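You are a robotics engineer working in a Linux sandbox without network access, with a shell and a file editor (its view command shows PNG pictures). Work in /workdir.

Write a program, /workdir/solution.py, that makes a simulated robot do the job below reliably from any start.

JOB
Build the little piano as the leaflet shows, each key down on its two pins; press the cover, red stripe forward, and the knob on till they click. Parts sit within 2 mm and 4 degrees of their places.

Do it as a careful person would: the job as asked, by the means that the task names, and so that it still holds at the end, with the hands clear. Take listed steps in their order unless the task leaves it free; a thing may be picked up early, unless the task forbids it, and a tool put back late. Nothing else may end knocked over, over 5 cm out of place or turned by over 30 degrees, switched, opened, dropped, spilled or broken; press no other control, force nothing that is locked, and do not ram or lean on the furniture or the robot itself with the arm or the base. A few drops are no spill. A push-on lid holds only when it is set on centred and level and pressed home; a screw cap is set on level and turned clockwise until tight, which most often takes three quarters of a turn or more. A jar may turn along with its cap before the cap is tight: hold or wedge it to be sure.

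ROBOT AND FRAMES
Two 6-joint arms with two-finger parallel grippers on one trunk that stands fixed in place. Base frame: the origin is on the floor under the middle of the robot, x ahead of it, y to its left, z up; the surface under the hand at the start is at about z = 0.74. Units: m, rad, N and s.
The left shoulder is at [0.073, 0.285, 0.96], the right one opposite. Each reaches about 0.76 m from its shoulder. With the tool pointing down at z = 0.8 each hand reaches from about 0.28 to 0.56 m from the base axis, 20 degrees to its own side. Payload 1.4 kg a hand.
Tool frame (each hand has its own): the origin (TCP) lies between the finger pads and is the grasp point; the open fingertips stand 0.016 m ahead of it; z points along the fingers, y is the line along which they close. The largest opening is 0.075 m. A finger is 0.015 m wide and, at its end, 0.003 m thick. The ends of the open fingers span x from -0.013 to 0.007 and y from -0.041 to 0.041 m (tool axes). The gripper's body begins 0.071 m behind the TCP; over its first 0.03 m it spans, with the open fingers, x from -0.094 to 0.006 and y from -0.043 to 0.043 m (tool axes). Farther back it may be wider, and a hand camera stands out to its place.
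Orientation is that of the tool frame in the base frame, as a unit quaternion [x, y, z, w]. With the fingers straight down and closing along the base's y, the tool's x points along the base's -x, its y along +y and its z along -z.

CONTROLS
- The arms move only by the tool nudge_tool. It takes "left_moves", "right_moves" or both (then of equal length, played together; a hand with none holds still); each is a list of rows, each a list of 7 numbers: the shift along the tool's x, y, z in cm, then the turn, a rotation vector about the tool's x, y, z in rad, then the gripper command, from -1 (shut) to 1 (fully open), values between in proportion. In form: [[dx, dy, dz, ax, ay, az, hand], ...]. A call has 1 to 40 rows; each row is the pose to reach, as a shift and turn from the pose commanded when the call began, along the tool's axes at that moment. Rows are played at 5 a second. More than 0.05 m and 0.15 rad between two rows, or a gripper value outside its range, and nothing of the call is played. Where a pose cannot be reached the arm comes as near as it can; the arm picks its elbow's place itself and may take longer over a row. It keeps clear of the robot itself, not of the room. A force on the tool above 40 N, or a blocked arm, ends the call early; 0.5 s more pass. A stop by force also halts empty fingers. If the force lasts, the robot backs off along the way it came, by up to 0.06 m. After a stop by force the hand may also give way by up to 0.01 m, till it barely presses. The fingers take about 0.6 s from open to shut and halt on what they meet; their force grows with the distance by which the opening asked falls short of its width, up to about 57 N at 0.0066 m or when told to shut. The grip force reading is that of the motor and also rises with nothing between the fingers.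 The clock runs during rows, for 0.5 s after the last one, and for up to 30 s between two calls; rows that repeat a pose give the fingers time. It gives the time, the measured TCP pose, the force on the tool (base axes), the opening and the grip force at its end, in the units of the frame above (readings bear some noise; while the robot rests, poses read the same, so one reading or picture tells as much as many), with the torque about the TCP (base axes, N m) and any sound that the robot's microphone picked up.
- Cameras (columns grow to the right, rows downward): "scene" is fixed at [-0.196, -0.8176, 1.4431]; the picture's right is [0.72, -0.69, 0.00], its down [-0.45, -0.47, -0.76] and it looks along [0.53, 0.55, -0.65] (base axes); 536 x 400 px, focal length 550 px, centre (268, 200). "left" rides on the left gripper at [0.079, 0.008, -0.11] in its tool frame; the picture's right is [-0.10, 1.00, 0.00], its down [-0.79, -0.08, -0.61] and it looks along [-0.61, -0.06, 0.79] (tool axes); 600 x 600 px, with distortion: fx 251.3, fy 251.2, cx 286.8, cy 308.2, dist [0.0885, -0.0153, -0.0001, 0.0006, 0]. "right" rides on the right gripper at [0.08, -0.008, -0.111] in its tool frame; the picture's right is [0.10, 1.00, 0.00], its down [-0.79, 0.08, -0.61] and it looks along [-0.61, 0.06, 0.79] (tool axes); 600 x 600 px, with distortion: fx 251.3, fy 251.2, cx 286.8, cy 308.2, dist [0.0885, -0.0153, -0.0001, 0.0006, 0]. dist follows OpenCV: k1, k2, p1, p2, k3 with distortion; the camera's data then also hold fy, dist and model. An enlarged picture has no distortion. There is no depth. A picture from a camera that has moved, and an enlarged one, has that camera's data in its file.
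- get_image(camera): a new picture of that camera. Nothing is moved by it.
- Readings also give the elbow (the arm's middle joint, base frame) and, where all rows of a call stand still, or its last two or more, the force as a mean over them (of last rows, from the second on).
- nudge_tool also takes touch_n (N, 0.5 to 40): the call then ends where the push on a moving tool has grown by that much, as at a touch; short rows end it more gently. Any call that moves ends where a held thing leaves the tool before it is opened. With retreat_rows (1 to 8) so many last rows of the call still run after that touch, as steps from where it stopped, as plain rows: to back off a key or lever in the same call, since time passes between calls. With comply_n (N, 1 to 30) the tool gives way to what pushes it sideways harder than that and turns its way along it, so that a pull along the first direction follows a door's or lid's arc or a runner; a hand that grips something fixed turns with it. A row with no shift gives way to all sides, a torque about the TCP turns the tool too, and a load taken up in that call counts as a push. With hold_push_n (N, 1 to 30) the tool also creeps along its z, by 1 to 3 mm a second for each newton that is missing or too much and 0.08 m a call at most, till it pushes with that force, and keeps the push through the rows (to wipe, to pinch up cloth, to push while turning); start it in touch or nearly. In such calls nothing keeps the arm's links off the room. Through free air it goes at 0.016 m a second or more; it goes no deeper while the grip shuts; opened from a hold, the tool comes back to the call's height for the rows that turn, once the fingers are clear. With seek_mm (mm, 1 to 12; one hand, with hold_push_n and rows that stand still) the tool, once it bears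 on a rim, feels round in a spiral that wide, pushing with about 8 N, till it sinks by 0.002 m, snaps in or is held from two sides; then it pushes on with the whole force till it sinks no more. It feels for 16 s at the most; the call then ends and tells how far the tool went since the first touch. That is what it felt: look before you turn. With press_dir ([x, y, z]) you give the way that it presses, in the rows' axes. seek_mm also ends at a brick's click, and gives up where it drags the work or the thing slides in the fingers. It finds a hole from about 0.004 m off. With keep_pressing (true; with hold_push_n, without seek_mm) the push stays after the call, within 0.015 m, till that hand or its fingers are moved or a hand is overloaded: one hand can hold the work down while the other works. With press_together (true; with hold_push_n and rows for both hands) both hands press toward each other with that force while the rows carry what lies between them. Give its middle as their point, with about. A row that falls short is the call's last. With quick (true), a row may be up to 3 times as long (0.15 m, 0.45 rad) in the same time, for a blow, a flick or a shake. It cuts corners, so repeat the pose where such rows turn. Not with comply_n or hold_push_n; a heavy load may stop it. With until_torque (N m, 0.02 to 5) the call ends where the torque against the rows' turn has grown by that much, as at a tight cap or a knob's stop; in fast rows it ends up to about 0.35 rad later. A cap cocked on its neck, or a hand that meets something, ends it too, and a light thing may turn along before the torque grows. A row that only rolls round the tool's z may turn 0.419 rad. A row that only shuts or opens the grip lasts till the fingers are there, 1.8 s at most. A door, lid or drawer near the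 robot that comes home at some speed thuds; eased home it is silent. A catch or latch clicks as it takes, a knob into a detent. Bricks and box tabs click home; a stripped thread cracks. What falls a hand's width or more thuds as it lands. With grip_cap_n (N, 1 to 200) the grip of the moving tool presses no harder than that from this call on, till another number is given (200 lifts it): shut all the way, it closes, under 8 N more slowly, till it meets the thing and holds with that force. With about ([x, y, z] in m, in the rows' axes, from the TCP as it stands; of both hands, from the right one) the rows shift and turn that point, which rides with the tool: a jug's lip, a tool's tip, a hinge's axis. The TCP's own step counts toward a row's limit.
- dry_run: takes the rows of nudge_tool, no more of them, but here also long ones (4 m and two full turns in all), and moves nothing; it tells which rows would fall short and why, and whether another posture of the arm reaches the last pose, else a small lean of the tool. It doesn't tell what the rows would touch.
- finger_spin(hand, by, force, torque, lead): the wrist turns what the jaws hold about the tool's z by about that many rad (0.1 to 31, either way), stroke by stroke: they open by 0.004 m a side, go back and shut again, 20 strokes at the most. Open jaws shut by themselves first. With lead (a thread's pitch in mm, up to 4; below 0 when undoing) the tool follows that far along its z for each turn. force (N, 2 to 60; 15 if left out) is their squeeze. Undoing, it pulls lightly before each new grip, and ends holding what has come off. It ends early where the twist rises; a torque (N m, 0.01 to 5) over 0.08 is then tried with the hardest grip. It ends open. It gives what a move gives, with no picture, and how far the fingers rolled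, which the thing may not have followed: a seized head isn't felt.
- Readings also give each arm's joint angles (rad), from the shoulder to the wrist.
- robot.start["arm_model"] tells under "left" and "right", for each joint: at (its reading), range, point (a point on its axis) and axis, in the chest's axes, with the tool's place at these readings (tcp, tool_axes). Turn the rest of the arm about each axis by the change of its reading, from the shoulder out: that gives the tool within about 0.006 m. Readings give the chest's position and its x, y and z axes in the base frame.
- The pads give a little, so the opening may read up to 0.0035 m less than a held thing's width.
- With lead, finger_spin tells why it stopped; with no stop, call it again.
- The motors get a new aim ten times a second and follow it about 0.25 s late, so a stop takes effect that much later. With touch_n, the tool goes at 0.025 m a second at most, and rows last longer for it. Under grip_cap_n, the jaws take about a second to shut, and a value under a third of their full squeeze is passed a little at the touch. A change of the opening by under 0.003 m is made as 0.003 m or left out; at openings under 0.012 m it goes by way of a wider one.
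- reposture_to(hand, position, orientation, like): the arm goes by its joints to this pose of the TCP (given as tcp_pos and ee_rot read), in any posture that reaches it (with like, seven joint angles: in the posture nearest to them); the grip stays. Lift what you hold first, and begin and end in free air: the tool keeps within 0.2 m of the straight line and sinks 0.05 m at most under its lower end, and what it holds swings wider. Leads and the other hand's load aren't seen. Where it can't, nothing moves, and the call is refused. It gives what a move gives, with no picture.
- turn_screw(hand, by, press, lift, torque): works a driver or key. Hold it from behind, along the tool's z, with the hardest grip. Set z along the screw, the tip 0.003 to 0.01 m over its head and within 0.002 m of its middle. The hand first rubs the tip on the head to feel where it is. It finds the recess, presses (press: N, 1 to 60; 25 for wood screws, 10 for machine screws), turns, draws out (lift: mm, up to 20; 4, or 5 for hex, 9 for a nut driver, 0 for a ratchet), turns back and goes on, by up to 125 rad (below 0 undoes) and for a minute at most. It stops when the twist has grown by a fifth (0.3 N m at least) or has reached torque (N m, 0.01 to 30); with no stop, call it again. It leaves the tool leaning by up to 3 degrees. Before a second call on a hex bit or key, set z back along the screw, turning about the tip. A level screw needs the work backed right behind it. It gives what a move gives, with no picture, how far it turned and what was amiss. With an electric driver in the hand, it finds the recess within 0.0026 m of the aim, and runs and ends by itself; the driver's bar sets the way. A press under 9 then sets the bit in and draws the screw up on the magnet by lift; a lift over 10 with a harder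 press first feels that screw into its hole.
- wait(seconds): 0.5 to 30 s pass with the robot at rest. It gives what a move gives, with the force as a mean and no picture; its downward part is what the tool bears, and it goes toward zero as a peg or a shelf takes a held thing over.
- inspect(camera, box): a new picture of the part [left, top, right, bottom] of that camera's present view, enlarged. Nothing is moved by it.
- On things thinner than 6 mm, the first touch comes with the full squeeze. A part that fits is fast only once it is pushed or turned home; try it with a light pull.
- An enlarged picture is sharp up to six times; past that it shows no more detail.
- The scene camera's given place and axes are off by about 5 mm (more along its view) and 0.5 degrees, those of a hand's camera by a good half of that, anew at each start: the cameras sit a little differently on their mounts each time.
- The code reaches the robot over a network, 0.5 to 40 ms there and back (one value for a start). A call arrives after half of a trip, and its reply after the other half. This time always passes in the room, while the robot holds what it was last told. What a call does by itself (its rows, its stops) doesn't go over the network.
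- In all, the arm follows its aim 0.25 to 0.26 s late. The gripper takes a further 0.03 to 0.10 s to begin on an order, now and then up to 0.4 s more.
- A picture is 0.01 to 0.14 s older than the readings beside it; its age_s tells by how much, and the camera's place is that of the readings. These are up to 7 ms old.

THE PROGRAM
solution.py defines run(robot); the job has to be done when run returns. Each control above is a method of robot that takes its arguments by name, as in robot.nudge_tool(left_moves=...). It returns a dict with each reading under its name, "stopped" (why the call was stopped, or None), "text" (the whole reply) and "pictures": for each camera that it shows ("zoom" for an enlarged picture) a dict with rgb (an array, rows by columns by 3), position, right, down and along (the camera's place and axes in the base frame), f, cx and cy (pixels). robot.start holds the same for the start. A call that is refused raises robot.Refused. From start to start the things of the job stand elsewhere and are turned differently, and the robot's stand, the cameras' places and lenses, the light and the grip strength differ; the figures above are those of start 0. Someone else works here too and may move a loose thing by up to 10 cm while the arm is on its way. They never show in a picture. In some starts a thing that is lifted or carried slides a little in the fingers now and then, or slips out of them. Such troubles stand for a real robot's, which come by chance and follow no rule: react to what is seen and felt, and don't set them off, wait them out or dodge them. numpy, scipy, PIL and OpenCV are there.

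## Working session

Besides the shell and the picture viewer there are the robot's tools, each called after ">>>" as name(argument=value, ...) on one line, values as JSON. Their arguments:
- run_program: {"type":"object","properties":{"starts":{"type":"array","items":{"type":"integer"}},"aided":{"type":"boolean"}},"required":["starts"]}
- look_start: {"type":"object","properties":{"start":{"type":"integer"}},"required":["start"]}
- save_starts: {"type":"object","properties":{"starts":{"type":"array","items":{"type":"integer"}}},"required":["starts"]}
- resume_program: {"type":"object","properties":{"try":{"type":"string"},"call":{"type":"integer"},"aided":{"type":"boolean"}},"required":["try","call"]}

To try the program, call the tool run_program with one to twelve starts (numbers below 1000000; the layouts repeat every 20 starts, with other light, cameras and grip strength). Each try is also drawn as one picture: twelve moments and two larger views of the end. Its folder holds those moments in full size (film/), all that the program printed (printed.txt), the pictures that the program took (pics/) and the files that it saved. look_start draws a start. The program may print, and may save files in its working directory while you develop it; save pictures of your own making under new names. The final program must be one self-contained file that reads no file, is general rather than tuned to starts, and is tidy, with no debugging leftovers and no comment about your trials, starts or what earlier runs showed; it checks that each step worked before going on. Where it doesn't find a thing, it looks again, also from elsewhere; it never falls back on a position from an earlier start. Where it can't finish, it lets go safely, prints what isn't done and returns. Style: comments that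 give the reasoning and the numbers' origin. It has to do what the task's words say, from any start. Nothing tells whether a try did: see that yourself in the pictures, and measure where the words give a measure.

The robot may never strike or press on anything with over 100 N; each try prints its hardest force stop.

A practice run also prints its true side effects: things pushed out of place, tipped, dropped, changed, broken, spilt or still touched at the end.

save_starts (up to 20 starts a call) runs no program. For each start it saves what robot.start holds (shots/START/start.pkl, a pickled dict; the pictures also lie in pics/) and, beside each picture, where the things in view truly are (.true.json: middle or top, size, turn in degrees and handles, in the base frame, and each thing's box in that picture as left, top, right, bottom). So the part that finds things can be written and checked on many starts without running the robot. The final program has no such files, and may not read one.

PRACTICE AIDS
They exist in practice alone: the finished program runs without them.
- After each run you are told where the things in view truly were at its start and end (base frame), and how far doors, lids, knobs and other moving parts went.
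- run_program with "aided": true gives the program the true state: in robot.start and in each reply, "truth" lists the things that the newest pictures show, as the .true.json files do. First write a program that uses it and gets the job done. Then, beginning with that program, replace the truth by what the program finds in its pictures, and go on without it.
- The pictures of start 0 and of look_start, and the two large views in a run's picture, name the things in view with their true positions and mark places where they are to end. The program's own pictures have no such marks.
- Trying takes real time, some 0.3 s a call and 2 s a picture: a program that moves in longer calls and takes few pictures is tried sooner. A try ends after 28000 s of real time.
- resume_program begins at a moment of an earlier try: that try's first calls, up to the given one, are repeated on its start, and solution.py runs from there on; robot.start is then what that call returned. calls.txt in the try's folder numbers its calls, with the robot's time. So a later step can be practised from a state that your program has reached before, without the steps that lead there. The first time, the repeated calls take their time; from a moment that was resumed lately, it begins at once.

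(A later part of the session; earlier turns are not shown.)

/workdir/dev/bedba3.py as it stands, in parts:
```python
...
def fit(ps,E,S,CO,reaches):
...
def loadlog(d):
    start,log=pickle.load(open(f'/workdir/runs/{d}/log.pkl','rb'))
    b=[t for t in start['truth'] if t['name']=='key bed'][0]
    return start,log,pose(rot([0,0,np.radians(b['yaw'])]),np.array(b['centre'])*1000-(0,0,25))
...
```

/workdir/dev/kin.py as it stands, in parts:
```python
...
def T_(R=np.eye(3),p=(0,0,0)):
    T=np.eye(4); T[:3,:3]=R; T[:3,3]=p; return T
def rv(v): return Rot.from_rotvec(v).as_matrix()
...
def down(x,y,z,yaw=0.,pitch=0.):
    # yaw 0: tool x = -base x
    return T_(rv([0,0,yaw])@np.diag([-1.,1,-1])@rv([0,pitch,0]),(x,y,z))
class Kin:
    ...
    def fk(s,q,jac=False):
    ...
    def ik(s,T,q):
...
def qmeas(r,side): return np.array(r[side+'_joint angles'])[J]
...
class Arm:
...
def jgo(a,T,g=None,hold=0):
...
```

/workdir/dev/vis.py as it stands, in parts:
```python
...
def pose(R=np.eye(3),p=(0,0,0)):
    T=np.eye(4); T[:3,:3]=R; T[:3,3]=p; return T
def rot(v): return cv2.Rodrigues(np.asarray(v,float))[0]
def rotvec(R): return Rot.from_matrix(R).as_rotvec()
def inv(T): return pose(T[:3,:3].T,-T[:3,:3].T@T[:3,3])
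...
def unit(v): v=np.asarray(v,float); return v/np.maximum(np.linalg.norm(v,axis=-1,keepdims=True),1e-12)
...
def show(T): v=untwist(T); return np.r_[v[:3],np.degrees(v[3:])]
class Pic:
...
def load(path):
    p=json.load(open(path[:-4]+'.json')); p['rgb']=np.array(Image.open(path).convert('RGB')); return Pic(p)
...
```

```bash
cd /workdir/dev; cat > kincal4.py <<'EOF'
from vis import *
import pickle
np.set_printoptions(precision=2,suppress=True,linewidth=200)
D=pickle.load(open('kincal.pkl','rb'))
for key,rows in D.items():
    A=np.vstack([np.hstack([r['Tm'][:3,:3],np.eye(3)]) for r in rows]); b=np.concatenate([r['rep'][:3,3]-r['Tm'][:3,3] for r in rows])
    x=np.linalg.lstsq(A,b,rcond=None)[0]; print(key,'tool',x[:3],'base',x[3:],'res',(b-A@x).reshape(-1,3).std(0), np.degrees(rotvec(rows[0]['Tm'][:3,:3].T@rows[0]['rep'][:3,:3])))
import kin
ims={'left':[],'right':[]}
for i in range(20):
    s=pickle.load(open(f'../shots/{i}/start.pkl','rb')); out=[]
    for side in ('left','right'):
        k=kin.Kin(s,side); T=k.T0.copy(); T[:3,3]*=1000; p=Pic(s['pictures'][side]); out.append(show(inv(T)@p.T)); ims[side].append(p.rgb)
    print(i,*out,p.f,p.c,p.dist[:2])
Image.fromarray(np.vstack([np.hstack([cv2.resize(im[255:315,190:380],None,fx=2.2,fy=2.2,interpolation=cv2.INTER_CUBIC) for im in ims[sd][k*4:k*4+4]]) for sd in ims for k in range(3)])).save('../view/a.png')
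EOF
python3 kincal4.py
```

```text
('009_start14', 'right') tool [  80.09   -7.79 -111.59] base [-1.47 -0.76 -0.8 ] res [0.15 0.15 0.11] [-30.62 -27.75  81.08]
('009_start14', 'left') tool [  80.05    7.8  -111.51] base [-1.55 -0.55 -0.73] res [0.15 0.24 0.16] [-28.45 -31.36  91.75]
('009_start1', 'right') tool [  80.08   -7.82 -111.73] base [-0.42 -1.21 -0.8 ] res [0.15 0.15 0.15] [-30.62 -27.86  81.03]
('009_start1', 'left') tool [  79.97    7.83 -111.38] base [-0.6  -1.13 -0.44] res [0.15 0.17 0.16] [-28.41 -31.32  91.72]
0 [  77.54    8.78 -109.    -28.5   -31.38   91.79] [  78.9    -6.66 -110.9   -30.62  -27.75   81.1 ] [251.3 251.2] [286.3 307.7] [ 0.09 -0.02]
1 [  80.54    6.64 -110.99  -28.41  -31.4    91.65] [  80.39   -9.06 -111.12  -30.53  -27.75   80.99] [251.3 251.2] [286.3 307.7] [ 0.09 -0.02]
2 [  78.58    7.5  -111.06  -28.4   -31.4    91.74] [  78.71   -8.38 -110.99  -30.5   -27.75   81.08] [251.3 251.2] [286.3 307.7] [ 0.09 -0.02]
3 [  80.57    6.65 -110.67  -28.44  -31.35   91.76] [  80.5    -8.96 -110.76  -30.56  -27.67   81.09] [251.3 251.2] [286.3 307.7] [ 0.09 -0.02]
4 [  80.54    6.68 -111.02  -28.48  -31.43   91.83] [  80.48   -9.14 -111.    -30.6   -27.77   81.16] [251.3 251.2] [286.3 307.7] [ 0.09 -0.02]
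5 [  80.78    6.98 -111.03  -28.51  -31.35   91.77] [  80.65   -8.56 -111.09  -30.65  -27.74   81.1 ] [251.3 251.2] [286.3 307.7] [ 0.09 -0.02]
6 [  81.67    7.57 -110.92  -28.42  -31.28   91.71] [  81.66   -8.22 -110.81  -30.56  -27.62   81.02] [251.3 251.2] [286.3 307.7] [ 0.09 -0.02]
7 [  80.99    8.09 -111.17  -28.43  -31.43   91.75] [  81.1    -7.46 -111.13  -30.54  -27.77   81.07] [251.3 251.2] [286.3 307.7] [ 0.09 -0.02]
8 [  79.79    6.74 -111.05  -28.47  -31.42   91.68] [  80.     -9.25 -111.09  -30.58  -27.79   81.02] [251.3 251.2] [286.3 307.7] [ 0.09 -0.02]
9 [  78.93    7.66 -110.99  -28.47  -31.39   91.71] [  78.98   -7.87 -110.78  -30.57  -27.73   81.03] [251.3 251.2] [286.3 307.7] [ 0.09 -0.02]
10 [  81.99    8.16 -110.62  -28.46  -31.38   91.76] [  81.58   -7.57 -110.91  -30.6   -27.73   81.08] [251.3 251.2] [286.3 307.7] [ 0.09 -0.02]
11 [  80.82    6.09 -110.98  -28.43  -31.44   91.71] [  80.81   -9.67 -110.94  -30.56  -27.78   81.02] [251.3 251.2] [286.3 307.7] [ 0.09 -0.02]
12 [  80.24    8.67 -111.08  -28.49  -31.35   91.73] [  80.48   -6.78 -110.97  -30.61  -27.71   81.05] [251.3 251.2] [286.3 307.7] [ 0.09 -0.02]
13 [  78.86    7.51 -110.93  -28.58  -31.4    91.68] [  78.88   -8.15 -110.93  -30.69  -27.75   81.03] [251.3 251.2] [286.3 307.7] [ 0.09 -0.02]
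14 [  81.67    7.39 -110.9   -28.44  -31.41   91.71] [  81.6    -8.47 -111.08  -30.56  -27.76   81.06] [251.3 251.2] [286.3 307.7] [ 0.09 -0.02]
15 [  80.55    6.99 -110.81  -28.45  -31.38   91.79] [  80.94   -8.77 -110.78  -30.58  -27.75   81.16] [251.3 251.2] [286.3 307.7] [ 0.09 -0.02]
16 [  78.86    8.5  -111.14  -28.4   -31.32   91.74] [  78.98   -7.17 -111.15  -30.53  -27.65   81.08] [251.3 251.2] [286.3 307.7] [ 0.09 -0.02]
17 [  78.9     8.29 -111.06  -28.4   -31.42   91.78] [  79.07   -7.18 -111.08  -30.51  -27.75   81.11] [251.3 251.2] [286.3 307.7] [ 0.09 -0.02]
18 [  79.07    9.35 -110.92  -28.47  -31.42   91.77] [  78.98   -6.21 -110.56  -30.6   -27.77   81.1 ] [251.3 251.2] [286.3 307.7] [ 0.09 -0.02]
19 [  79.01    6.58 -111.09  -28.37  -31.31   91.73] [  78.49   -8.89 -110.85  -30.5   -27.65   81.06] [251.3 251.2] [286.3 307.7] [ 0.09 -0.02]
```

View /workdir/view/a.png

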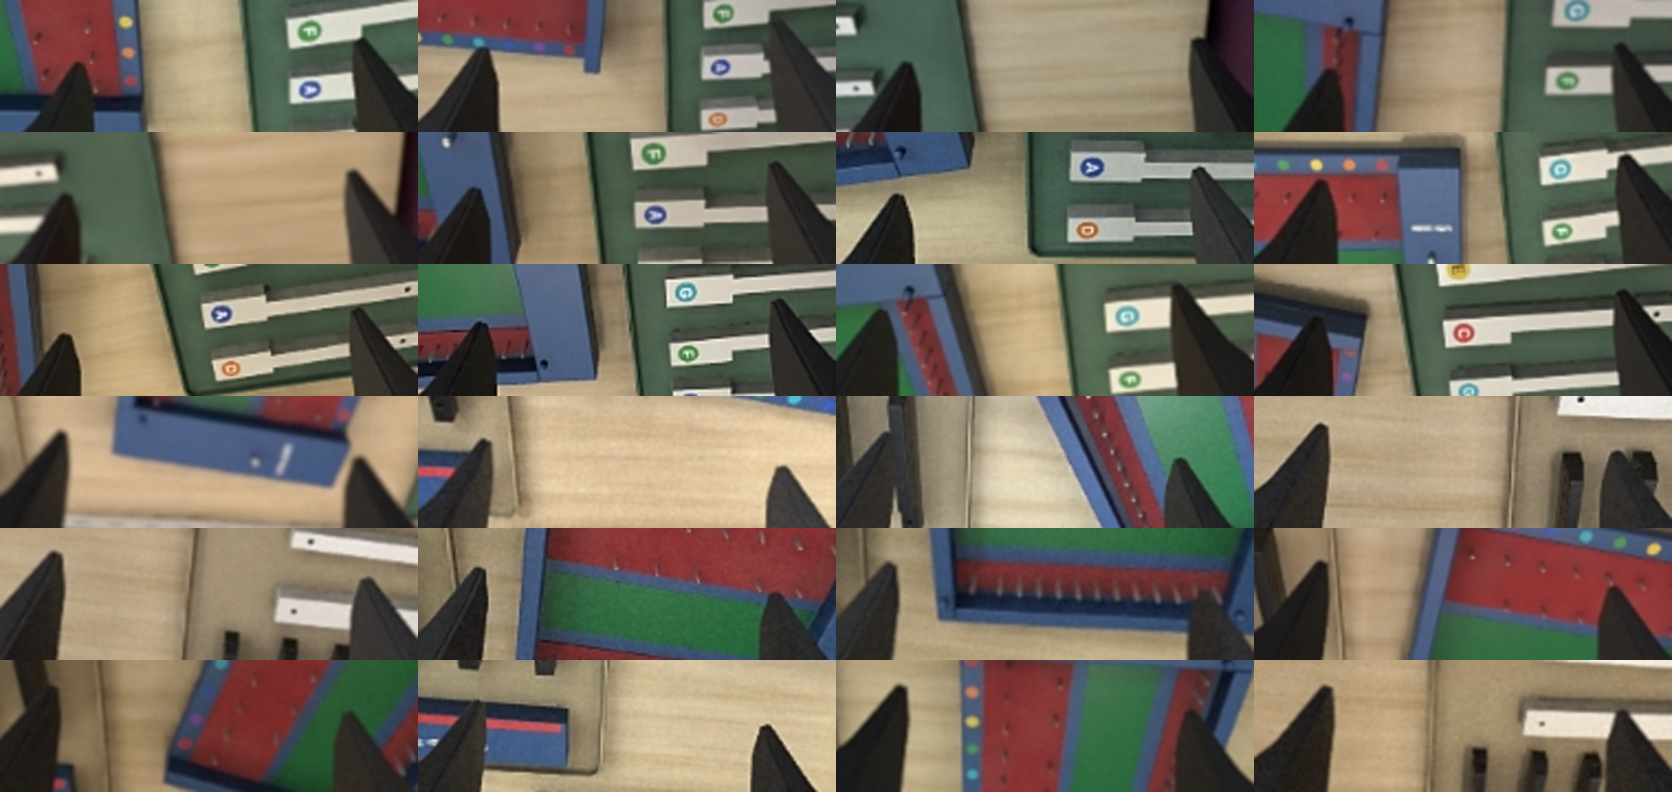

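```bash
cd /workdir; rm runs/005_start9/film/* ; cat > solution.py <<'EOF'
import sys; sys.path.insert(0,'/workdir/dev')
import numpy as np, time, pickle
from kin import *
def run(robot):
    a=Arm(robot,'right'); o=Arm(robot,'left'); side='right'
    bed=[t for t in robot.start['truth'] if t['name']=='key bed'][0]
    c=np.array(bed['centre']); rng=np.random.default_rng(1); log=[]
    jgo(o,down(0.3,0.4,0.98))
    T=down(c[0]+0.01,c[1],0.835,np.radians(bed['yaw']+90)); jgo(a,T)
    q0,_=a.k.ik(T,qmeas(a.last,side))
    def rec(tag,qc):
        p=robot.get_image(camera=side)['pictures'][side]
        log.append(dict(tag=tag,qc=qc.copy(),r={k:v for k,v in a.last.items() if k not in('text','truth')},ps=[p]))
    def play(qs): a.rows([a.k.fk(q) for q in qs])
    rec('rest',q0)
    for i in range(6): a.last=robot.wait(seconds=0.5 if i<3 else 3); rec('rest',q0)
    sg=np.array([1,1,1,1,1,1.])
    for d in list(range(2,41,2))+list(range(38,-31,-2)):
        q=q0+sg*d*1e-3; play([q]); rec('stair',q)
    amp=np.array([12,28,28,24,24,24])*1e-3
    for name,n,per,k in (('d16x2',16,2,1),('d36x1',36,1,1.2),('d36x2',36,2,1),('d20x1',20,1,1.)):
        for i in range(10):
            q=q0+rng.uniform(-8,8,6)*1e-3; play([q])
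            play([q+k*amp*(-1)**(j//per)*(1-(j//per)*per/n) for j in range(n)]+[q,q]); rec(name,q)
    pickle.dump((dict(robot.start),log),open('log.pkl','wb'))
EOF
```

```text
(no output)
```

>>> run_program(starts=[9], aided=true)

```text
start 9: the program crashed; ended at 65 s after 127 calls; force stops 0; side effects: none; picture: runs/010_start9/film.png
truly, at the start (base frame, m): key bed middle [0.341, -0.075, 0.765], turned -91.0 degrees; c note key middle [0.32, 0.188, 0.752], turned -1.0 degrees; sharp key middle [0.414, -0.294, 0.758], turned -86.0 degrees; d note key middle [0.528, 0.188, 0.752], turned 1.0 degrees; sharp key middle [0.416, -0.34, 0.758], turned -89.0 degrees; e note key middle [0.268, 0.188, 0.752], turned 1.0 degrees; f note key middle [0.424, 0.188, 0.752], turned 2.0 degrees; sharp key middle [0.417, -0.386, 0.758], turned -88.0 degrees; g note key middle [0.372, 0.188, 0.752], turned 0.0 degrees; sharp key middle [0.419, -0.432, 0.758], turned -90.0 degrees; a note key middle [0.476, 0.188, 0.752], turned -1.0 degrees; sharp key middle [0.42, -0.478, 0.758], turned -87.0 degrees; b note key middle [0.269, -0.371, 0.752], turned -179.0 degrees; top c note key middle [0.321, -0.369, 0.752], turned -177.0 degrees; key cover middle [0.53, -0.382, 0.754], turned -88.0 degrees; volume knob middle [0.398, 0.313, 0.753], turned -90.0 degrees
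truly, at the end (base frame, m): key bed middle [0.341, -0.075, 0.765], turned -91.0 degrees; c note key middle [0.32, 0.188, 0.752], turned -1.0 degrees; sharp key middle [0.414, -0.294, 0.758], turned -86.0 degrees; d note key middle [0.528, 0.188, 0.752], turned 1.0 degrees; sharp key middle [0.416, -0.34, 0.758], turned -89.0 degrees; e note key middle [0.268, 0.188, 0.752], turned 1.0 degrees; f note key middle [0.424, 0.188, 0.752], turned 2.0 degrees; sharp key middle [0.417, -0.386, 0.758], turned -88.0 degrees; g note key middle [0.372, 0.188, 0.752], turned 0.0 degrees; sharp key middle [0.419, -0.432, 0.758], turned -90.0 degrees; a note key middle [0.476, 0.188, 0.752], turned -1.0 degrees; sharp key middle [0.42, -0.478, 0.758], turned -87.0 degrees; b note key middle [0.269, -0.371, 0.752], turned -179.0 degrees; top c note key middle [0.321, -0.369, 0.752], turned -177.0 degrees; key cover middle [0.53, -0.382, 0.754], turned -88.0 degrees; volume knob middle [0.398, 0.313, 0.753], turned -90.0 degrees
Traceback (most recent call last):
  File "solution.py", line 24, in run
    play([q+k*amp*(-1)**(j//per)*(1-(j//per)*per/n) for j in range(n)]+[q,q]); rec(name,q)
    ~~~~^^^^^^^^^^^^^^^^^^^^^^^^^^^^^^^^^^^^^^^^^^^^^^^^^^^^^^^^^^^^^^^^^^^^^
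  File "solution.py", line 14, in play
    def play(qs): a.rows([a.k.fk(q) for q in qs])
                  ~~~~~~^^^^^^^^^^^^^^^^^^^^^^^^^
  File "/workdir/dev/kin.py", line 58, in rows
    s.last=s.r.nudge_tool(**{s.side+'_moves':[[float(x) for x in s.row(T,g)] for T in Ts]},**kw)
           ~~~~~~~~~~~~~~^^^^^^^^^^^^^^^^^^^^^^^^^^^^^^^^^^^^^^^^^^^^^^^^^^^^^^^^^^^^^^^^^^^^^^^
Refused: row 3 steps farther than a row can; nothing moved
```

```bash
cd /workdir/dev; cat > fine1.py <<'EOF'
from bedba3 import *
import kin,glob
q=pickle.load(open('bedba3.pkl','rb'))[0]; E,S=bed(q)
MOUNT={'right':pose(rot(np.radians([-30.58,-27.75,81.07])),(80.05,-7.8,-111.5)),'left':pose(rot(np.radians([-28.45,-31.38,91.75])),(80.05,7.8,-111.5))}
def acquire(p,CO):
    best=None
    for dx in (0,-12,12,-24,24):
        C,ms,r=fit([p],E,S,CO@pose(p=(dx,0,0)),[16,12,8,5,3,2]); sc=(np.abs(r)<0.5).sum()
        if best is None or sc>best[0]: best=sc,C
    return best[1]
if __name__=='__main__':
    np.set_printoptions(precision=1,suppress=True,linewidth=200,formatter={'float':lambda x:'%6.1f'%x})
    d=sorted(glob.glob('/workdir/runs/*/log.pkl'))[-1].split('/')[-2]
    start,log,B=loadlog(d); k=kin.Kin(start,'right'); corr=None; out=[]
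    for l in log:
        p=Pic(l['ps'][0])
        if corr is None: CO=acquire(p,inv(p.T)@B); corr=p.T@CO; q00=kin.qmeas(l['r'],'right'); T=k.fk(q00); T[:3,3]*=1000; BB=T@MOUNT['right']@CO; qc0=l['qc']
        CO,ms,r=fit([p],E,S,inv(p.T)@corr,[5,3,2,2])
        T=BB@inv(CO)@inv(MOUNT['right']); T[:3,3]/=1000; qt,_=k.ik(T,q00)
        out.append((l['tag'],l['r']['t'],(l['qc']-qc0)*1000,(kin.qmeas(l['r'],'right')-qc0)*1000,(qt-qc0)*1000,T[:3,3]*1000-k.fk(l['qc'])[:3,3]*1000))
    for tag,t,c,m,tr,x in out:
        if tag in('rest','stair'): print(tag,'%5.1f'%t,'%4.0f'%c[0],m,tr)
    for tag in dict.fromkeys(o[0] for o in out):
        if tag in('rest','stair'): continue
        o=[x for x in out if x[0]==tag]
        print(tag,'motor mean',np.mean([x[3]-x[2] for x in o],0),'std',np.std([x[3]-x[2] for x in o],0),'true std',np.std([x[4]-x[2] for x in o],0),'tcp',np.std([x[5] for x in o],0))
EOF
python3 fine1.py
```

```text
Traceback (most recent call last):
  File "/workdir/dev/fine1.py", line 17, in <module>
    if corr is None: CO=acquire(p,inv(p.T)@B); corr=p.T@CO; q00=kin.qmeas(l['r'],'right'); T=k.fk(q00); T[:3,3]*=1000; BB=T@MOUNT['right']@CO; qc0=l['qc']
                                                                                                                                                   ~^^^^^^
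KeyError: 'qc'
```

```bash
cd /workdir; python3 - <<'EOF'
s=open('solution.py').read()
s=s.replace("    for name,n,per,k in","""    import itertools
    Jm=a.k.fk(q0,True)[1]
    amp=min((amp*np.array(sg) for sg in itertools.product((1,-1),repeat=6)),key=lambda v:np.linalg.norm((Jm@v)*[1,1,1,.15,.15,.15]))
    print(amp,Jm@amp)
    for name,n,per,k in""")
open('solution.py','w').write(s)
EOF
```

```text
(no output)
```

>>> run_program(starts=[9], aided=true)

```text
start 9: the program ran to its end; ended at 349 s after 245 calls; force stops 0; side effects: none; picture: runs/011_start9/film.png
truly, at the start (base frame, m): key bed middle [0.341, -0.075, 0.765], turned -91.0 degrees; c note key middle [0.32, 0.188, 0.752], turned -1.0 degrees; sharp key middle [0.414, -0.294, 0.758], turned -86.0 degrees; d note key middle [0.528, 0.188, 0.752], turned 1.0 degrees; sharp key middle [0.416, -0.34, 0.758], turned -89.0 degrees; e note key middle [0.268, 0.188, 0.752], turned 1.0 degrees; f note key middle [0.424, 0.188, 0.752], turned 2.0 degrees; sharp key middle [0.417, -0.386, 0.758], turned -88.0 degrees; g note key middle [0.372, 0.188, 0.752], turned 0.0 degrees; sharp key middle [0.419, -0.432, 0.758], turned -90.0 degrees; a note key middle [0.476, 0.188, 0.752], turned -1.0 degrees; sharp key middle [0.42, -0.478, 0.758], turned -87.0 degrees; b note key middle [0.269, -0.371, 0.752], turned -179.0 degrees; top c note key middle [0.321, -0.369, 0.752], turned -177.0 degrees; key cover middle [0.53, -0.382, 0.754], turned -88.0 degrees; volume knob middle [0.398, 0.313, 0.753], turned -90.0 degrees
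truly, at the end (base frame, m): key bed middle [0.341, -0.075, 0.765], turned -91.0 degrees; c note key middle [0.32, 0.188, 0.752], turned -1.0 degrees; sharp key middle [0.414, -0.294, 0.758], turned -86.0 degrees; d note key middle [0.528, 0.188, 0.752], turned 1.0 degrees; sharp key middle [0.416, -0.34, 0.758], turned -89.0 degrees; e note key middle [0.268, 0.188, 0.752], turned 1.0 degrees; f note key middle [0.424, 0.188, 0.752], turned 2.0 degrees; sharp key middle [0.417, -0.386, 0.758], turned -88.0 degrees; g note key middle [0.372, 0.188, 0.752], turned 0.0 degrees; sharp key middle [0.419, -0.432, 0.758], turned -90.0 degrees; a note key middle [0.476, 0.188, 0.752], turned -1.0 degrees; sharp key middle [0.42, -0.478, 0.758], turned -87.0 degrees; b note key middle [0.269, -0.371, 0.752], turned -179.0 degrees; top c note key middle [0.321, -0.369, 0.752], turned -177.0 degrees; key cover middle [0.53, -0.382, 0.754], turned -88.0 degrees; volume knob middle [0.398, 0.313, 0.753], turned -90.0 degrees
[ 0.012 -0.028  0.028 -0.024  0.024  0.024] [-0.00069657  0.0010722   0.00277833 -0.00658118 -0.03329731 -0.0119991 ]
```

```bash
cd /workdir/dev; python3 fine1.py
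```

```text
rest   6.3    0 [  -5.3  -19.3  -10.7   26.4  -11.8  -31.8] [  -5.3  -19.3  -10.7   26.4  -11.9  -31.8]
rest   7.4    0 [  -4.3  -17.3  -10.7   14.4  -10.8   -8.8] [   1.5  -14.7  -11.0    7.6  -10.2    0.8]
rest   8.4    0 [  -4.3  -17.3  -10.7   14.4  -10.8   -8.8] [   1.5  -14.6  -10.7    7.6  -10.2    0.9]
rest   9.5    0 [  -4.3  -17.3  -10.7   14.4  -10.8   -8.8] [   1.6  -14.3  -10.7    7.6  -10.2    0.9]
rest  13.1    0 [  -4.3  -17.3   -9.7   14.4  -10.8   -8.8] [   1.8  -14.2   -9.5    7.1  -10.3    0.8]
rest  16.7    0 [  -2.3  -15.3   -9.7   14.4  -10.8   -8.8] [   2.0  -13.8   -8.7    6.8  -10.2    1.0]
rest  20.2    0 [  -2.3  -15.3   -9.7   14.4  -10.8   -7.8] [   2.4  -13.5   -7.9    6.5   -9.9    1.1]
stair  21.0    2 [  -2.3  -15.3   -7.7   10.4  -10.8   -7.8] [   2.4  -13.6   -6.1    4.0   -9.9    1.2]
stair  21.8    4 [  -2.3  -15.3   -5.7   10.4   -8.8   -3.8] [   2.3  -13.7   -5.0    2.3   -8.6    4.7]
stair  22.6    6 [  -2.3  -12.3   -5.7   10.4   -4.8   -3.8] [   2.9  -10.9   -5.2    2.6   -4.8    6.9]
stair  23.4    8 [  -0.3  -12.3    1.3    9.4   -3.8   -3.8] [   3.2  -10.6    2.3    2.2   -4.4    6.4]
stair  24.2   10 [   1.7  -10.3    3.3   10.4   -1.8   -1.8] [   6.2   -9.2    3.9    2.6   -2.0    8.0]
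stair  24.9   12 [   2.7   -8.3    3.3    9.4    0.2    1.2] [   7.9   -7.5    4.3    2.5   -1.1   10.2]
stair  25.7   14 [   6.7   -8.3    4.3   10.4    2.2    3.2] [  10.7   -6.8    5.4    2.6    1.4   12.7]
stair  26.5   16 [   9.7   -3.3    8.3   10.4    7.2    6.2] [  13.9   -3.2    9.1    2.3    5.2   15.4]
stair  27.3   18 [   9.7   -3.3   10.3   10.4    7.2    8.2] [  15.5   -1.3    9.8    2.2    6.8   17.5]
stair  28.1   20 [  15.7    1.7   13.3   12.4   10.2   12.2] [  18.3    0.8   14.5    2.6    7.8   19.8]
stair  28.9   22 [  16.7    3.7   13.3   12.4   12.2   13.2] [  22.6    4.8   15.6    3.2   11.1   23.2]
stair  29.7   24 [  16.7    3.7   15.3   14.4   12.2   13.2] [   9.2   -7.6   38.8   -3.4   12.6    9.9]
stair  30.4   26 [  18.7    3.7   15.3   14.4   16.2   15.2] [  24.1    5.4   17.4    5.5   13.0   24.3]
stair  31.2   28 [  20.7   12.7   17.3   19.4   17.2   17.2] [  12.3   -0.5   38.9    1.7   15.7   12.2]
stair  32.0   30 [  22.7   14.7   17.3   21.4   17.2   17.2] [  27.2   14.9   19.5   10.4   15.2   26.4]
stair  32.8   32 [  25.7   14.7   20.3   21.4   21.2   20.2] [  17.5    2.9   43.8    4.4   18.9   15.8]
stair  33.6   34 [  27.7   14.7   29.3   21.4   22.2   24.2] [  17.5    1.6   53.1    2.7   19.4   17.0]
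stair  34.4   36 [  27.7   15.7   29.3   26.4   24.2   29.2] [  19.2    4.9   49.1   11.0   23.6   26.7]
stair  35.1   38 [  32.7   15.7   29.3   26.4   26.2   33.2] [  24.1    3.9   52.1    8.6   26.2   30.7]
stair  35.9   40 [  32.7   21.7   31.3   29.4   28.2   34.2] [  23.6    3.8   59.4    7.0   27.4   30.8]
stair  36.7   38 [  32.7   26.7   31.3   35.4   28.2   34.2] [  26.4   13.9   55.9   15.2   28.9   33.4]
stair  37.5   36 [  32.7   26.7   31.3   33.4   28.2   34.2] [  25.7   13.7   56.2   15.2   27.9   32.3]
stair  38.4   34 [  32.7   26.7   31.3   33.4   26.2   34.2] [  26.0   13.4   56.7   14.6   27.6   32.2]
stair  39.2   32 [  30.7   26.7   31.3   33.4   26.2   34.2] [  25.8   13.4   56.7   14.6   27.2   31.7]
stair  39.9   30 [  29.7   26.7   31.3   33.4   24.2   34.2] [  25.9   14.2   55.5   15.8   27.7   32.3]
stair  40.8   28 [  29.7   26.7   31.3   33.4   24.2   34.2] [  26.1   13.1   57.4   13.7   28.1   32.4]
stair  41.6   26 [  27.7   26.7   29.3   33.4   24.2   33.2] [  25.6   13.2   57.1   13.9   27.1   29.7]
stair  42.4   24 [  27.7   26.7   31.3   31.4   24.2   33.2] [  38.7   26.2   34.2   22.6   23.8   42.2]
stair  43.2   22 [  27.7   26.7   27.3   33.4   24.2   33.2] [  38.7   26.2   33.9   22.5   23.9   42.2]
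stair  44.0   20 [  25.7   26.7   27.3   31.4   22.2   27.2] [  38.5   26.6   30.5   22.9   23.9   37.6]
stair  44.7   18 [  25.7   26.7   25.3   31.4   22.2   26.2] [  38.4   26.4   30.6   22.6   24.0   36.7]
stair  45.5   16 [  25.7   26.7   25.3   26.4   22.2   26.2] [  37.3   26.4   30.5   18.7   23.8   36.3]
stair  46.3   14 [  23.7   26.7   25.3   26.4   22.2   24.2] [  36.0   26.4   30.3   18.6   23.6   35.1]
stair  47.1   12 [  20.7   26.7   25.3   24.4   22.2   22.2] [  32.8   26.6   29.8   16.4   23.7   32.6]
stair  47.9   10 [  20.7   26.7   25.3   24.4   22.2   22.2] [  32.6   26.3   29.7   16.2   23.7   32.1]
stair  48.7    8 [  18.7   26.7   24.3   21.4   21.2   20.2] [  29.8   26.4   29.5   12.5   23.7   29.9]
stair  49.5    6 [  11.7   26.7   15.3   21.4   16.2   15.2] [  23.8   26.2   21.2   11.9   19.6   25.3]
stair  50.3    4 [  11.7   26.7   15.3   21.4   17.2   15.2] [  23.6   26.5   20.5   12.2   19.5   25.1]
stair  51.1    2 [  11.7   26.7   13.3   19.4   16.2   15.2] [  23.7   26.4   19.3   11.4   19.8   25.2]
stair  51.9    0 [   8.7   24.7   11.3   12.4   16.2   13.2] [  21.0   25.7   17.0    3.8   19.8   23.8]
stair  52.8   -2 [   8.7   24.7    6.3   12.4   14.2   13.2] [  20.1   25.5   11.3    3.3   19.2   23.3]
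stair  53.5   -4 [   6.7   24.7    6.3   12.4   10.2    5.2] [  17.5   25.1   11.3    3.0   13.7   16.4]
stair  54.3   -6 [   1.7   21.7    4.3    5.4    9.2    3.2] [  13.9   22.1   11.2   -2.4   13.9   14.4]
stair  55.1   -8 [  -2.3   19.7    4.3    3.4    3.2   -0.8] [  10.3   20.9   10.8   -4.2    9.3   11.3]
stair  55.9  -10 [  -4.3   17.7    4.3    0.4    0.2   -1.8] [   7.5   17.8   10.9   -8.1    4.4    8.5]
stair  56.7  -12 [  -5.3   14.7    3.3   -1.6   -1.8   -1.8] [   6.6   15.7    8.2   -9.7    3.6    8.0]
stair  57.6  -14 [  -5.3   14.7   -3.7   -1.6   -1.8   -1.8] [   5.9   14.3    2.3  -11.1    2.8    7.8]
stair  58.4  -16 [  -7.3   10.7   -3.7   -4.6   -3.8   -3.8] [   4.1   12.9    1.1  -11.6    2.0    7.2]
stair  59.1  -18 [  -9.3    5.7   -3.7   -8.6   -4.8   -5.8] [   1.9    5.8    1.5  -17.5    0.8    6.0]
stair  59.9  -20 [ -11.3    3.7   -5.7   -8.6   -4.8   -5.8] [   1.1    5.6   -0.8  -17.6    1.0    5.5]
stair  60.7  -22 [ -12.3    3.7   -9.7   -8.6   -4.8  -12.8] [  -1.2    4.4   -3.0  -17.2    0.3   -1.8]
stair  61.5  -24 [ -14.3    0.7   -9.7  -10.6   -8.8  -14.8] [  -3.9    2.3   -4.2  -17.4   -1.8   -4.1]
stair  62.3  -26 [ -18.3    0.7   -9.7  -11.6  -10.8  -15.8] [  -6.5    0.6   -4.0  -20.0   -4.6   -5.3]
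stair  63.1  -28 [ -19.3   -1.3  -14.7  -11.6  -13.8  -15.8] [  -8.3    0.7   -9.2  -20.9   -6.6   -5.4]
stair  64.0  -30 [ -21.3   -1.3  -17.7  -11.6  -17.8  -22.8] [ -11.2   -0.1  -12.3  -21.8   -9.8  -12.2]
d16x2 motor mean [  -0.2    0.5    0.4    1.9   -0.6   -0.1] std [   1.3    4.0    1.6    1.3    1.0    1.0] true std [   1.7    4.0    2.0    1.2    0.8    1.4] tcp [   0.6    0.8    1.5]
d36x1 motor mean [  -0.2   -0.7    3.1   -0.1    1.8    2.0] std [   1.6    4.2    2.1    2.5    2.0    1.1] true std [   2.8    4.4    2.1    2.3    2.2    1.2] tcp [   1.1    1.3    1.7]
d36x2 motor mean [  -1.2    1.0    1.6    1.0   -1.2   -0.4] std [   0.9    2.9    1.6    1.7    0.8    1.1] true std [   1.2    3.1    1.7    1.4    1.0    1.0] tcp [   0.5    0.5    1.0]
d20x1 motor mean [  -0.2    3.0    1.8   -0.7    1.7    0.0] std [   2.7    4.3    3.3    2.4    3.0    2.4] true std [   5.0    4.5    3.2    2.7    3.7    2.7] tcp [   1.6    1.5    1.7]
```

```bash
cd /workdir/dev; cat > reach.py <<'EOF'
import json,pickle,numpy as np
from kin import *
np.set_printoptions(precision=2,suppress=True,linewidth=200)
s=pickle.load(open('../shots/0/start.pkl','rb'))
K={sd:Kin(s,sd) for sd in ('left','right')}
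for sd,k in K.items():
    q=np.array([0,0,1.57,1.57,np.pi/2,0.]); T=np.eye(4); print(sd)
    for i in range(6):
        print('  ',(T[:3,:3]@k.pt[i]+T[:3,3])*1000,T[:3,:3]@k.ax[i],k.rng[i])
        R=rv(k.ax[i]*(q[i]-k.at[i])); T=T@T_(R,k.pt[i]-R@k.pt[i])
    print(k.fk(q)*[1,1,1,1000])
EOF
python3 reach.py
```

```text
left
   [ 60. 300. 919.] [ 0.  0. -1.] [-2.58  3.02]
   [ 79.97 299.98 959.9 ] [-0.  1.  0.] [-1.54  2.06]
   [  79.98  299.97 1223.94] [-0.  1.  0.] [0.03 3.05]
   [ 324.99  299.96 1284.03] [-0.  1.  0.] [-1.54  1.54]
   [ 364.58  300.   1210.15] [1. 0. 0.] [0.03 3.11]
   [ 325.13  300.07 1174.83] [-0. -0.  1.] [-2.06  2.06]
[[  -1.     -0.      0.    281.3 ]
 [  -0.      1.      0.    299.99]
 [  -0.      0.     -1.   1043.73]
 [   0.      0.      0.   1000.  ]]
right
   [  60. -300.  919.] [0. 0. 1.] [-2.58  3.02]
   [  79.97 -299.95  959.9 ] [0. 1. 0.] [-1.54  2.06]
   [  80.01 -299.98 1223.93] [0. 1. 0.] [0.03 3.05]
   [ 324.99 -299.97 1284.08] [ 0.  1. -0.] [-1.54  1.54]
   [ 364.55 -300.01 1210.16] [-1. -0. -0.] [0.03 3.11]
   [ 325.14 -299.98 1174.77] [ 0.  0. -1.] [-2.06  2.06]
[[  -1.      0.      0.    281.32]
 [   0.      1.      0.   -299.99]
 [  -0.      0.     -1.   1043.71]
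 [   0.      0.      0.   1000.  ]]
```

```bash
cd /workdir/dev; cat > reach2.py <<'EOF'
import json,pickle,numpy as np
from vis import *
def ik(T,side):
    x,z=T[:3,0],T[:3,2]; W=T[:3,3]-43.8*x-166.3*z-(60,300*side,959.9)
    q1=np.arctan2(W[1],W[0]); R=rot([0,0,-q1]); x,z,W=R@x,R@z,R@W
    d=unit([z[0],0,z[2]]); q5=np.arcsin(z[1]); P=W-74*d-(20,0,0); L=np.hypot(P[0],P[2]); a,b=264,np.hypot(245,60.1)
    if L>a+b-0.01: return None,L
    q2=np.arctan2(P[0],P[2])-np.arccos((a*a+L*L-b*b)/(2*a*L))
    bend=np.pi-np.arccos((a*a+b*b-L*L)/(2*a*b)); q3=bend+np.arctan2(60.1,245)
    q4=np.arctan2(d[0],d[2])%(2*np.pi)-q2-q3
    u=np.array([d[2],0,-d[0]]); v=np.cross(z,u); q6=np.arctan2(x@v,x@u)
    return np.array([q1,q2,q3,q4,np.pi/2-q5,q6]),L
def ok(T,side,Lmax=500):
    for dz in (0,35):
        q,L=ik(pose(p=(0,0,dz))@T,side)
        if q is None or L>Lmax or abs(q[5])>2.06-0.15 or abs(q[3])>1.536-0.05 or q[2]>2.9: return False
    return True
def things(i):
    T={}
    for c in ['scene','left','right']:
        for t in json.load(open(f'../shots/{i}/pics/000_{c}.true.json'))['things']: T[(t['name'],tuple(t['centre']))]=t
    return list(T.values())
def P(t): return pose(rot([0,0,np.radians(t['yaw'])]),(t['centre'][0]*1000,t['centre'][1]*1000,740))
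def grasp(flip,pitch,roll=0):
    # tool x = +y of the key (camera at the rear) for flip 0
    R=np.array([[0,1,0],[1,0,0],[0,0,-1.]]).T
    return pose(rot([0,0,np.pi*flip])@R@rot([np.radians(roll),0,0])@rot([0,np.radians(pitch),0]))
WH=[-69.7,-41.75,-13.8,0.3,27,54,81,99.25]; SH=[-55.85,-27.65,13.64,40.5,67.36]
if __name__=='__main__':
    import kin
    s=pickle.load(open('../shots/0/start.pkl','rb')); k=kin.Kin(s,'right'); q=np.array([.3,.8,1.1,1.2,1.3,.7]); T=k.fk(q); T[:3,3]*=1000; print(ik(T,-1))
    for i in range(20):
        th=things(i); B=P([t for t in th if t['name']=='key bed'][0]); out=[]
        for side in (1,-1):
            for flip in (0,1):
                o=''
                for x,y in [(x,0) for x in WH]+[(x,15) for x in SH]:
                    ps=[p for p in (0,10,-10,20,-20) if ok(B@pose(p=(x,y,50))@grasp(flip,p),side)]
                    o+='.' if not ps else '0' if ps[0]==0 else '1' if abs(ps[0])==10 else '2'
                out.append('LR'[side<0]+'rf'[flip]+' '+o[:8]+' '+o[8:])
        print('%2d'%i,'%4.0f %4.0f %5.0f'%(B[0,3],B[1,3],np.degrees(np.arctan2(B[1,0],B[0,0]))),' | '.join(out))
EOF
python3 reach2.py
```

```text
(array([0.30031322, 0.79895033, 1.10231895, 1.19867523, 1.2999791 ,
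       0.7004072 ]), np.float64(469.10181264037215))
 0  332 -132   173 Lr ........ ..... | Lf .2221100 ..211 | Rr 00000000 00000 | Rf 2....... 22...
 1  304  -35    81 Lr 00000000 00000 | Lf ........ ..... | Rr 00000000 00000 | Rf ....2211 .2211
 2  421  -90  -149 Lr ........ ..... | Lf .2222222 ..222 | Rr 00000000 00000 | Rf 00000000 00000
 3  472   38   -14 Lr 00002... 001.. | Lf 00000... 0001. | Rr ........ ..... | Rf 1222.... 22...
 4  439  -56    -3 Lr 0122.... 012.. | Lf ........ ..... | Rr ........ ..... | Rf 0000012. 00012
 5  398   16   -95 Lr ........ ..... | Lf 00000011 00011 | Rr ........ ..... | Rf 21000000 21000
 6  335   64   -84 Lr ........ ..... | Lf 00000000 00000 | Rr ........ ..... | Rf 21000000 21000
 7  475   10   -97 Lr ........ ..... | Lf 111122.. 1222. | Rr ........ ..... | Rf ..221100 ..211
 8  405    3   -17 Lr 000001.. 00002 | Lf 1100001. 00000 | Rr ........ ..... | Rf 00001112 00112
 9  341  -75   -91 Lr ........ ..... | Lf 000012.. 0012. | Rr ........ ..... | Rf 00000000 00000
10  467  -33     1 Lr 0122.... 012.. | Lf ........ ..... | Rr ......2. ..... | Rf 00012... 0012.
11  509  -26   164 Lr ....1000 ..201 | Lf .....100 ...21 | Rr ..222110 .2110 | Rf ........ .....
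12  401   19   -88 Lr ........ ..... | Lf 00000112 00011 | Rr ........ ..... | Rf 21100000 21000
13  314 -143  -163 Lr ........ ..... | Lf 22221111 22222 | Rr 00000000 00000 | Rf 00000000 00000
14  310   18  -169 Lr ........ ..... | Lf 00000000 00000 | Rr 00000000 00000 | Rf ........ .....
15  446  -57   -89 Lr ........ ..... | Lf 1122.... 12... | Rr ........ ..... | Rf 11000000 11000
16  439 -144   178 Lr ........ ..... | Lf ......22 ..... | Rr 00000000 00000 | Rf 00001112 00001
17  362  -31    84 Lr 10000000 00000 | Lf ........ ..... | Rr 00000000 00000 | Rf ........ .....
18  374   25    -1 Lr 00000001 00000 | Lf ........ ..... | Rr ........ ..... | Rf 00000122 00012
19  340  -64  -178 Lr ........ ..... | Lf 11000000 11000 | Rr 00000000 00000 | Rf ........ 2....
```

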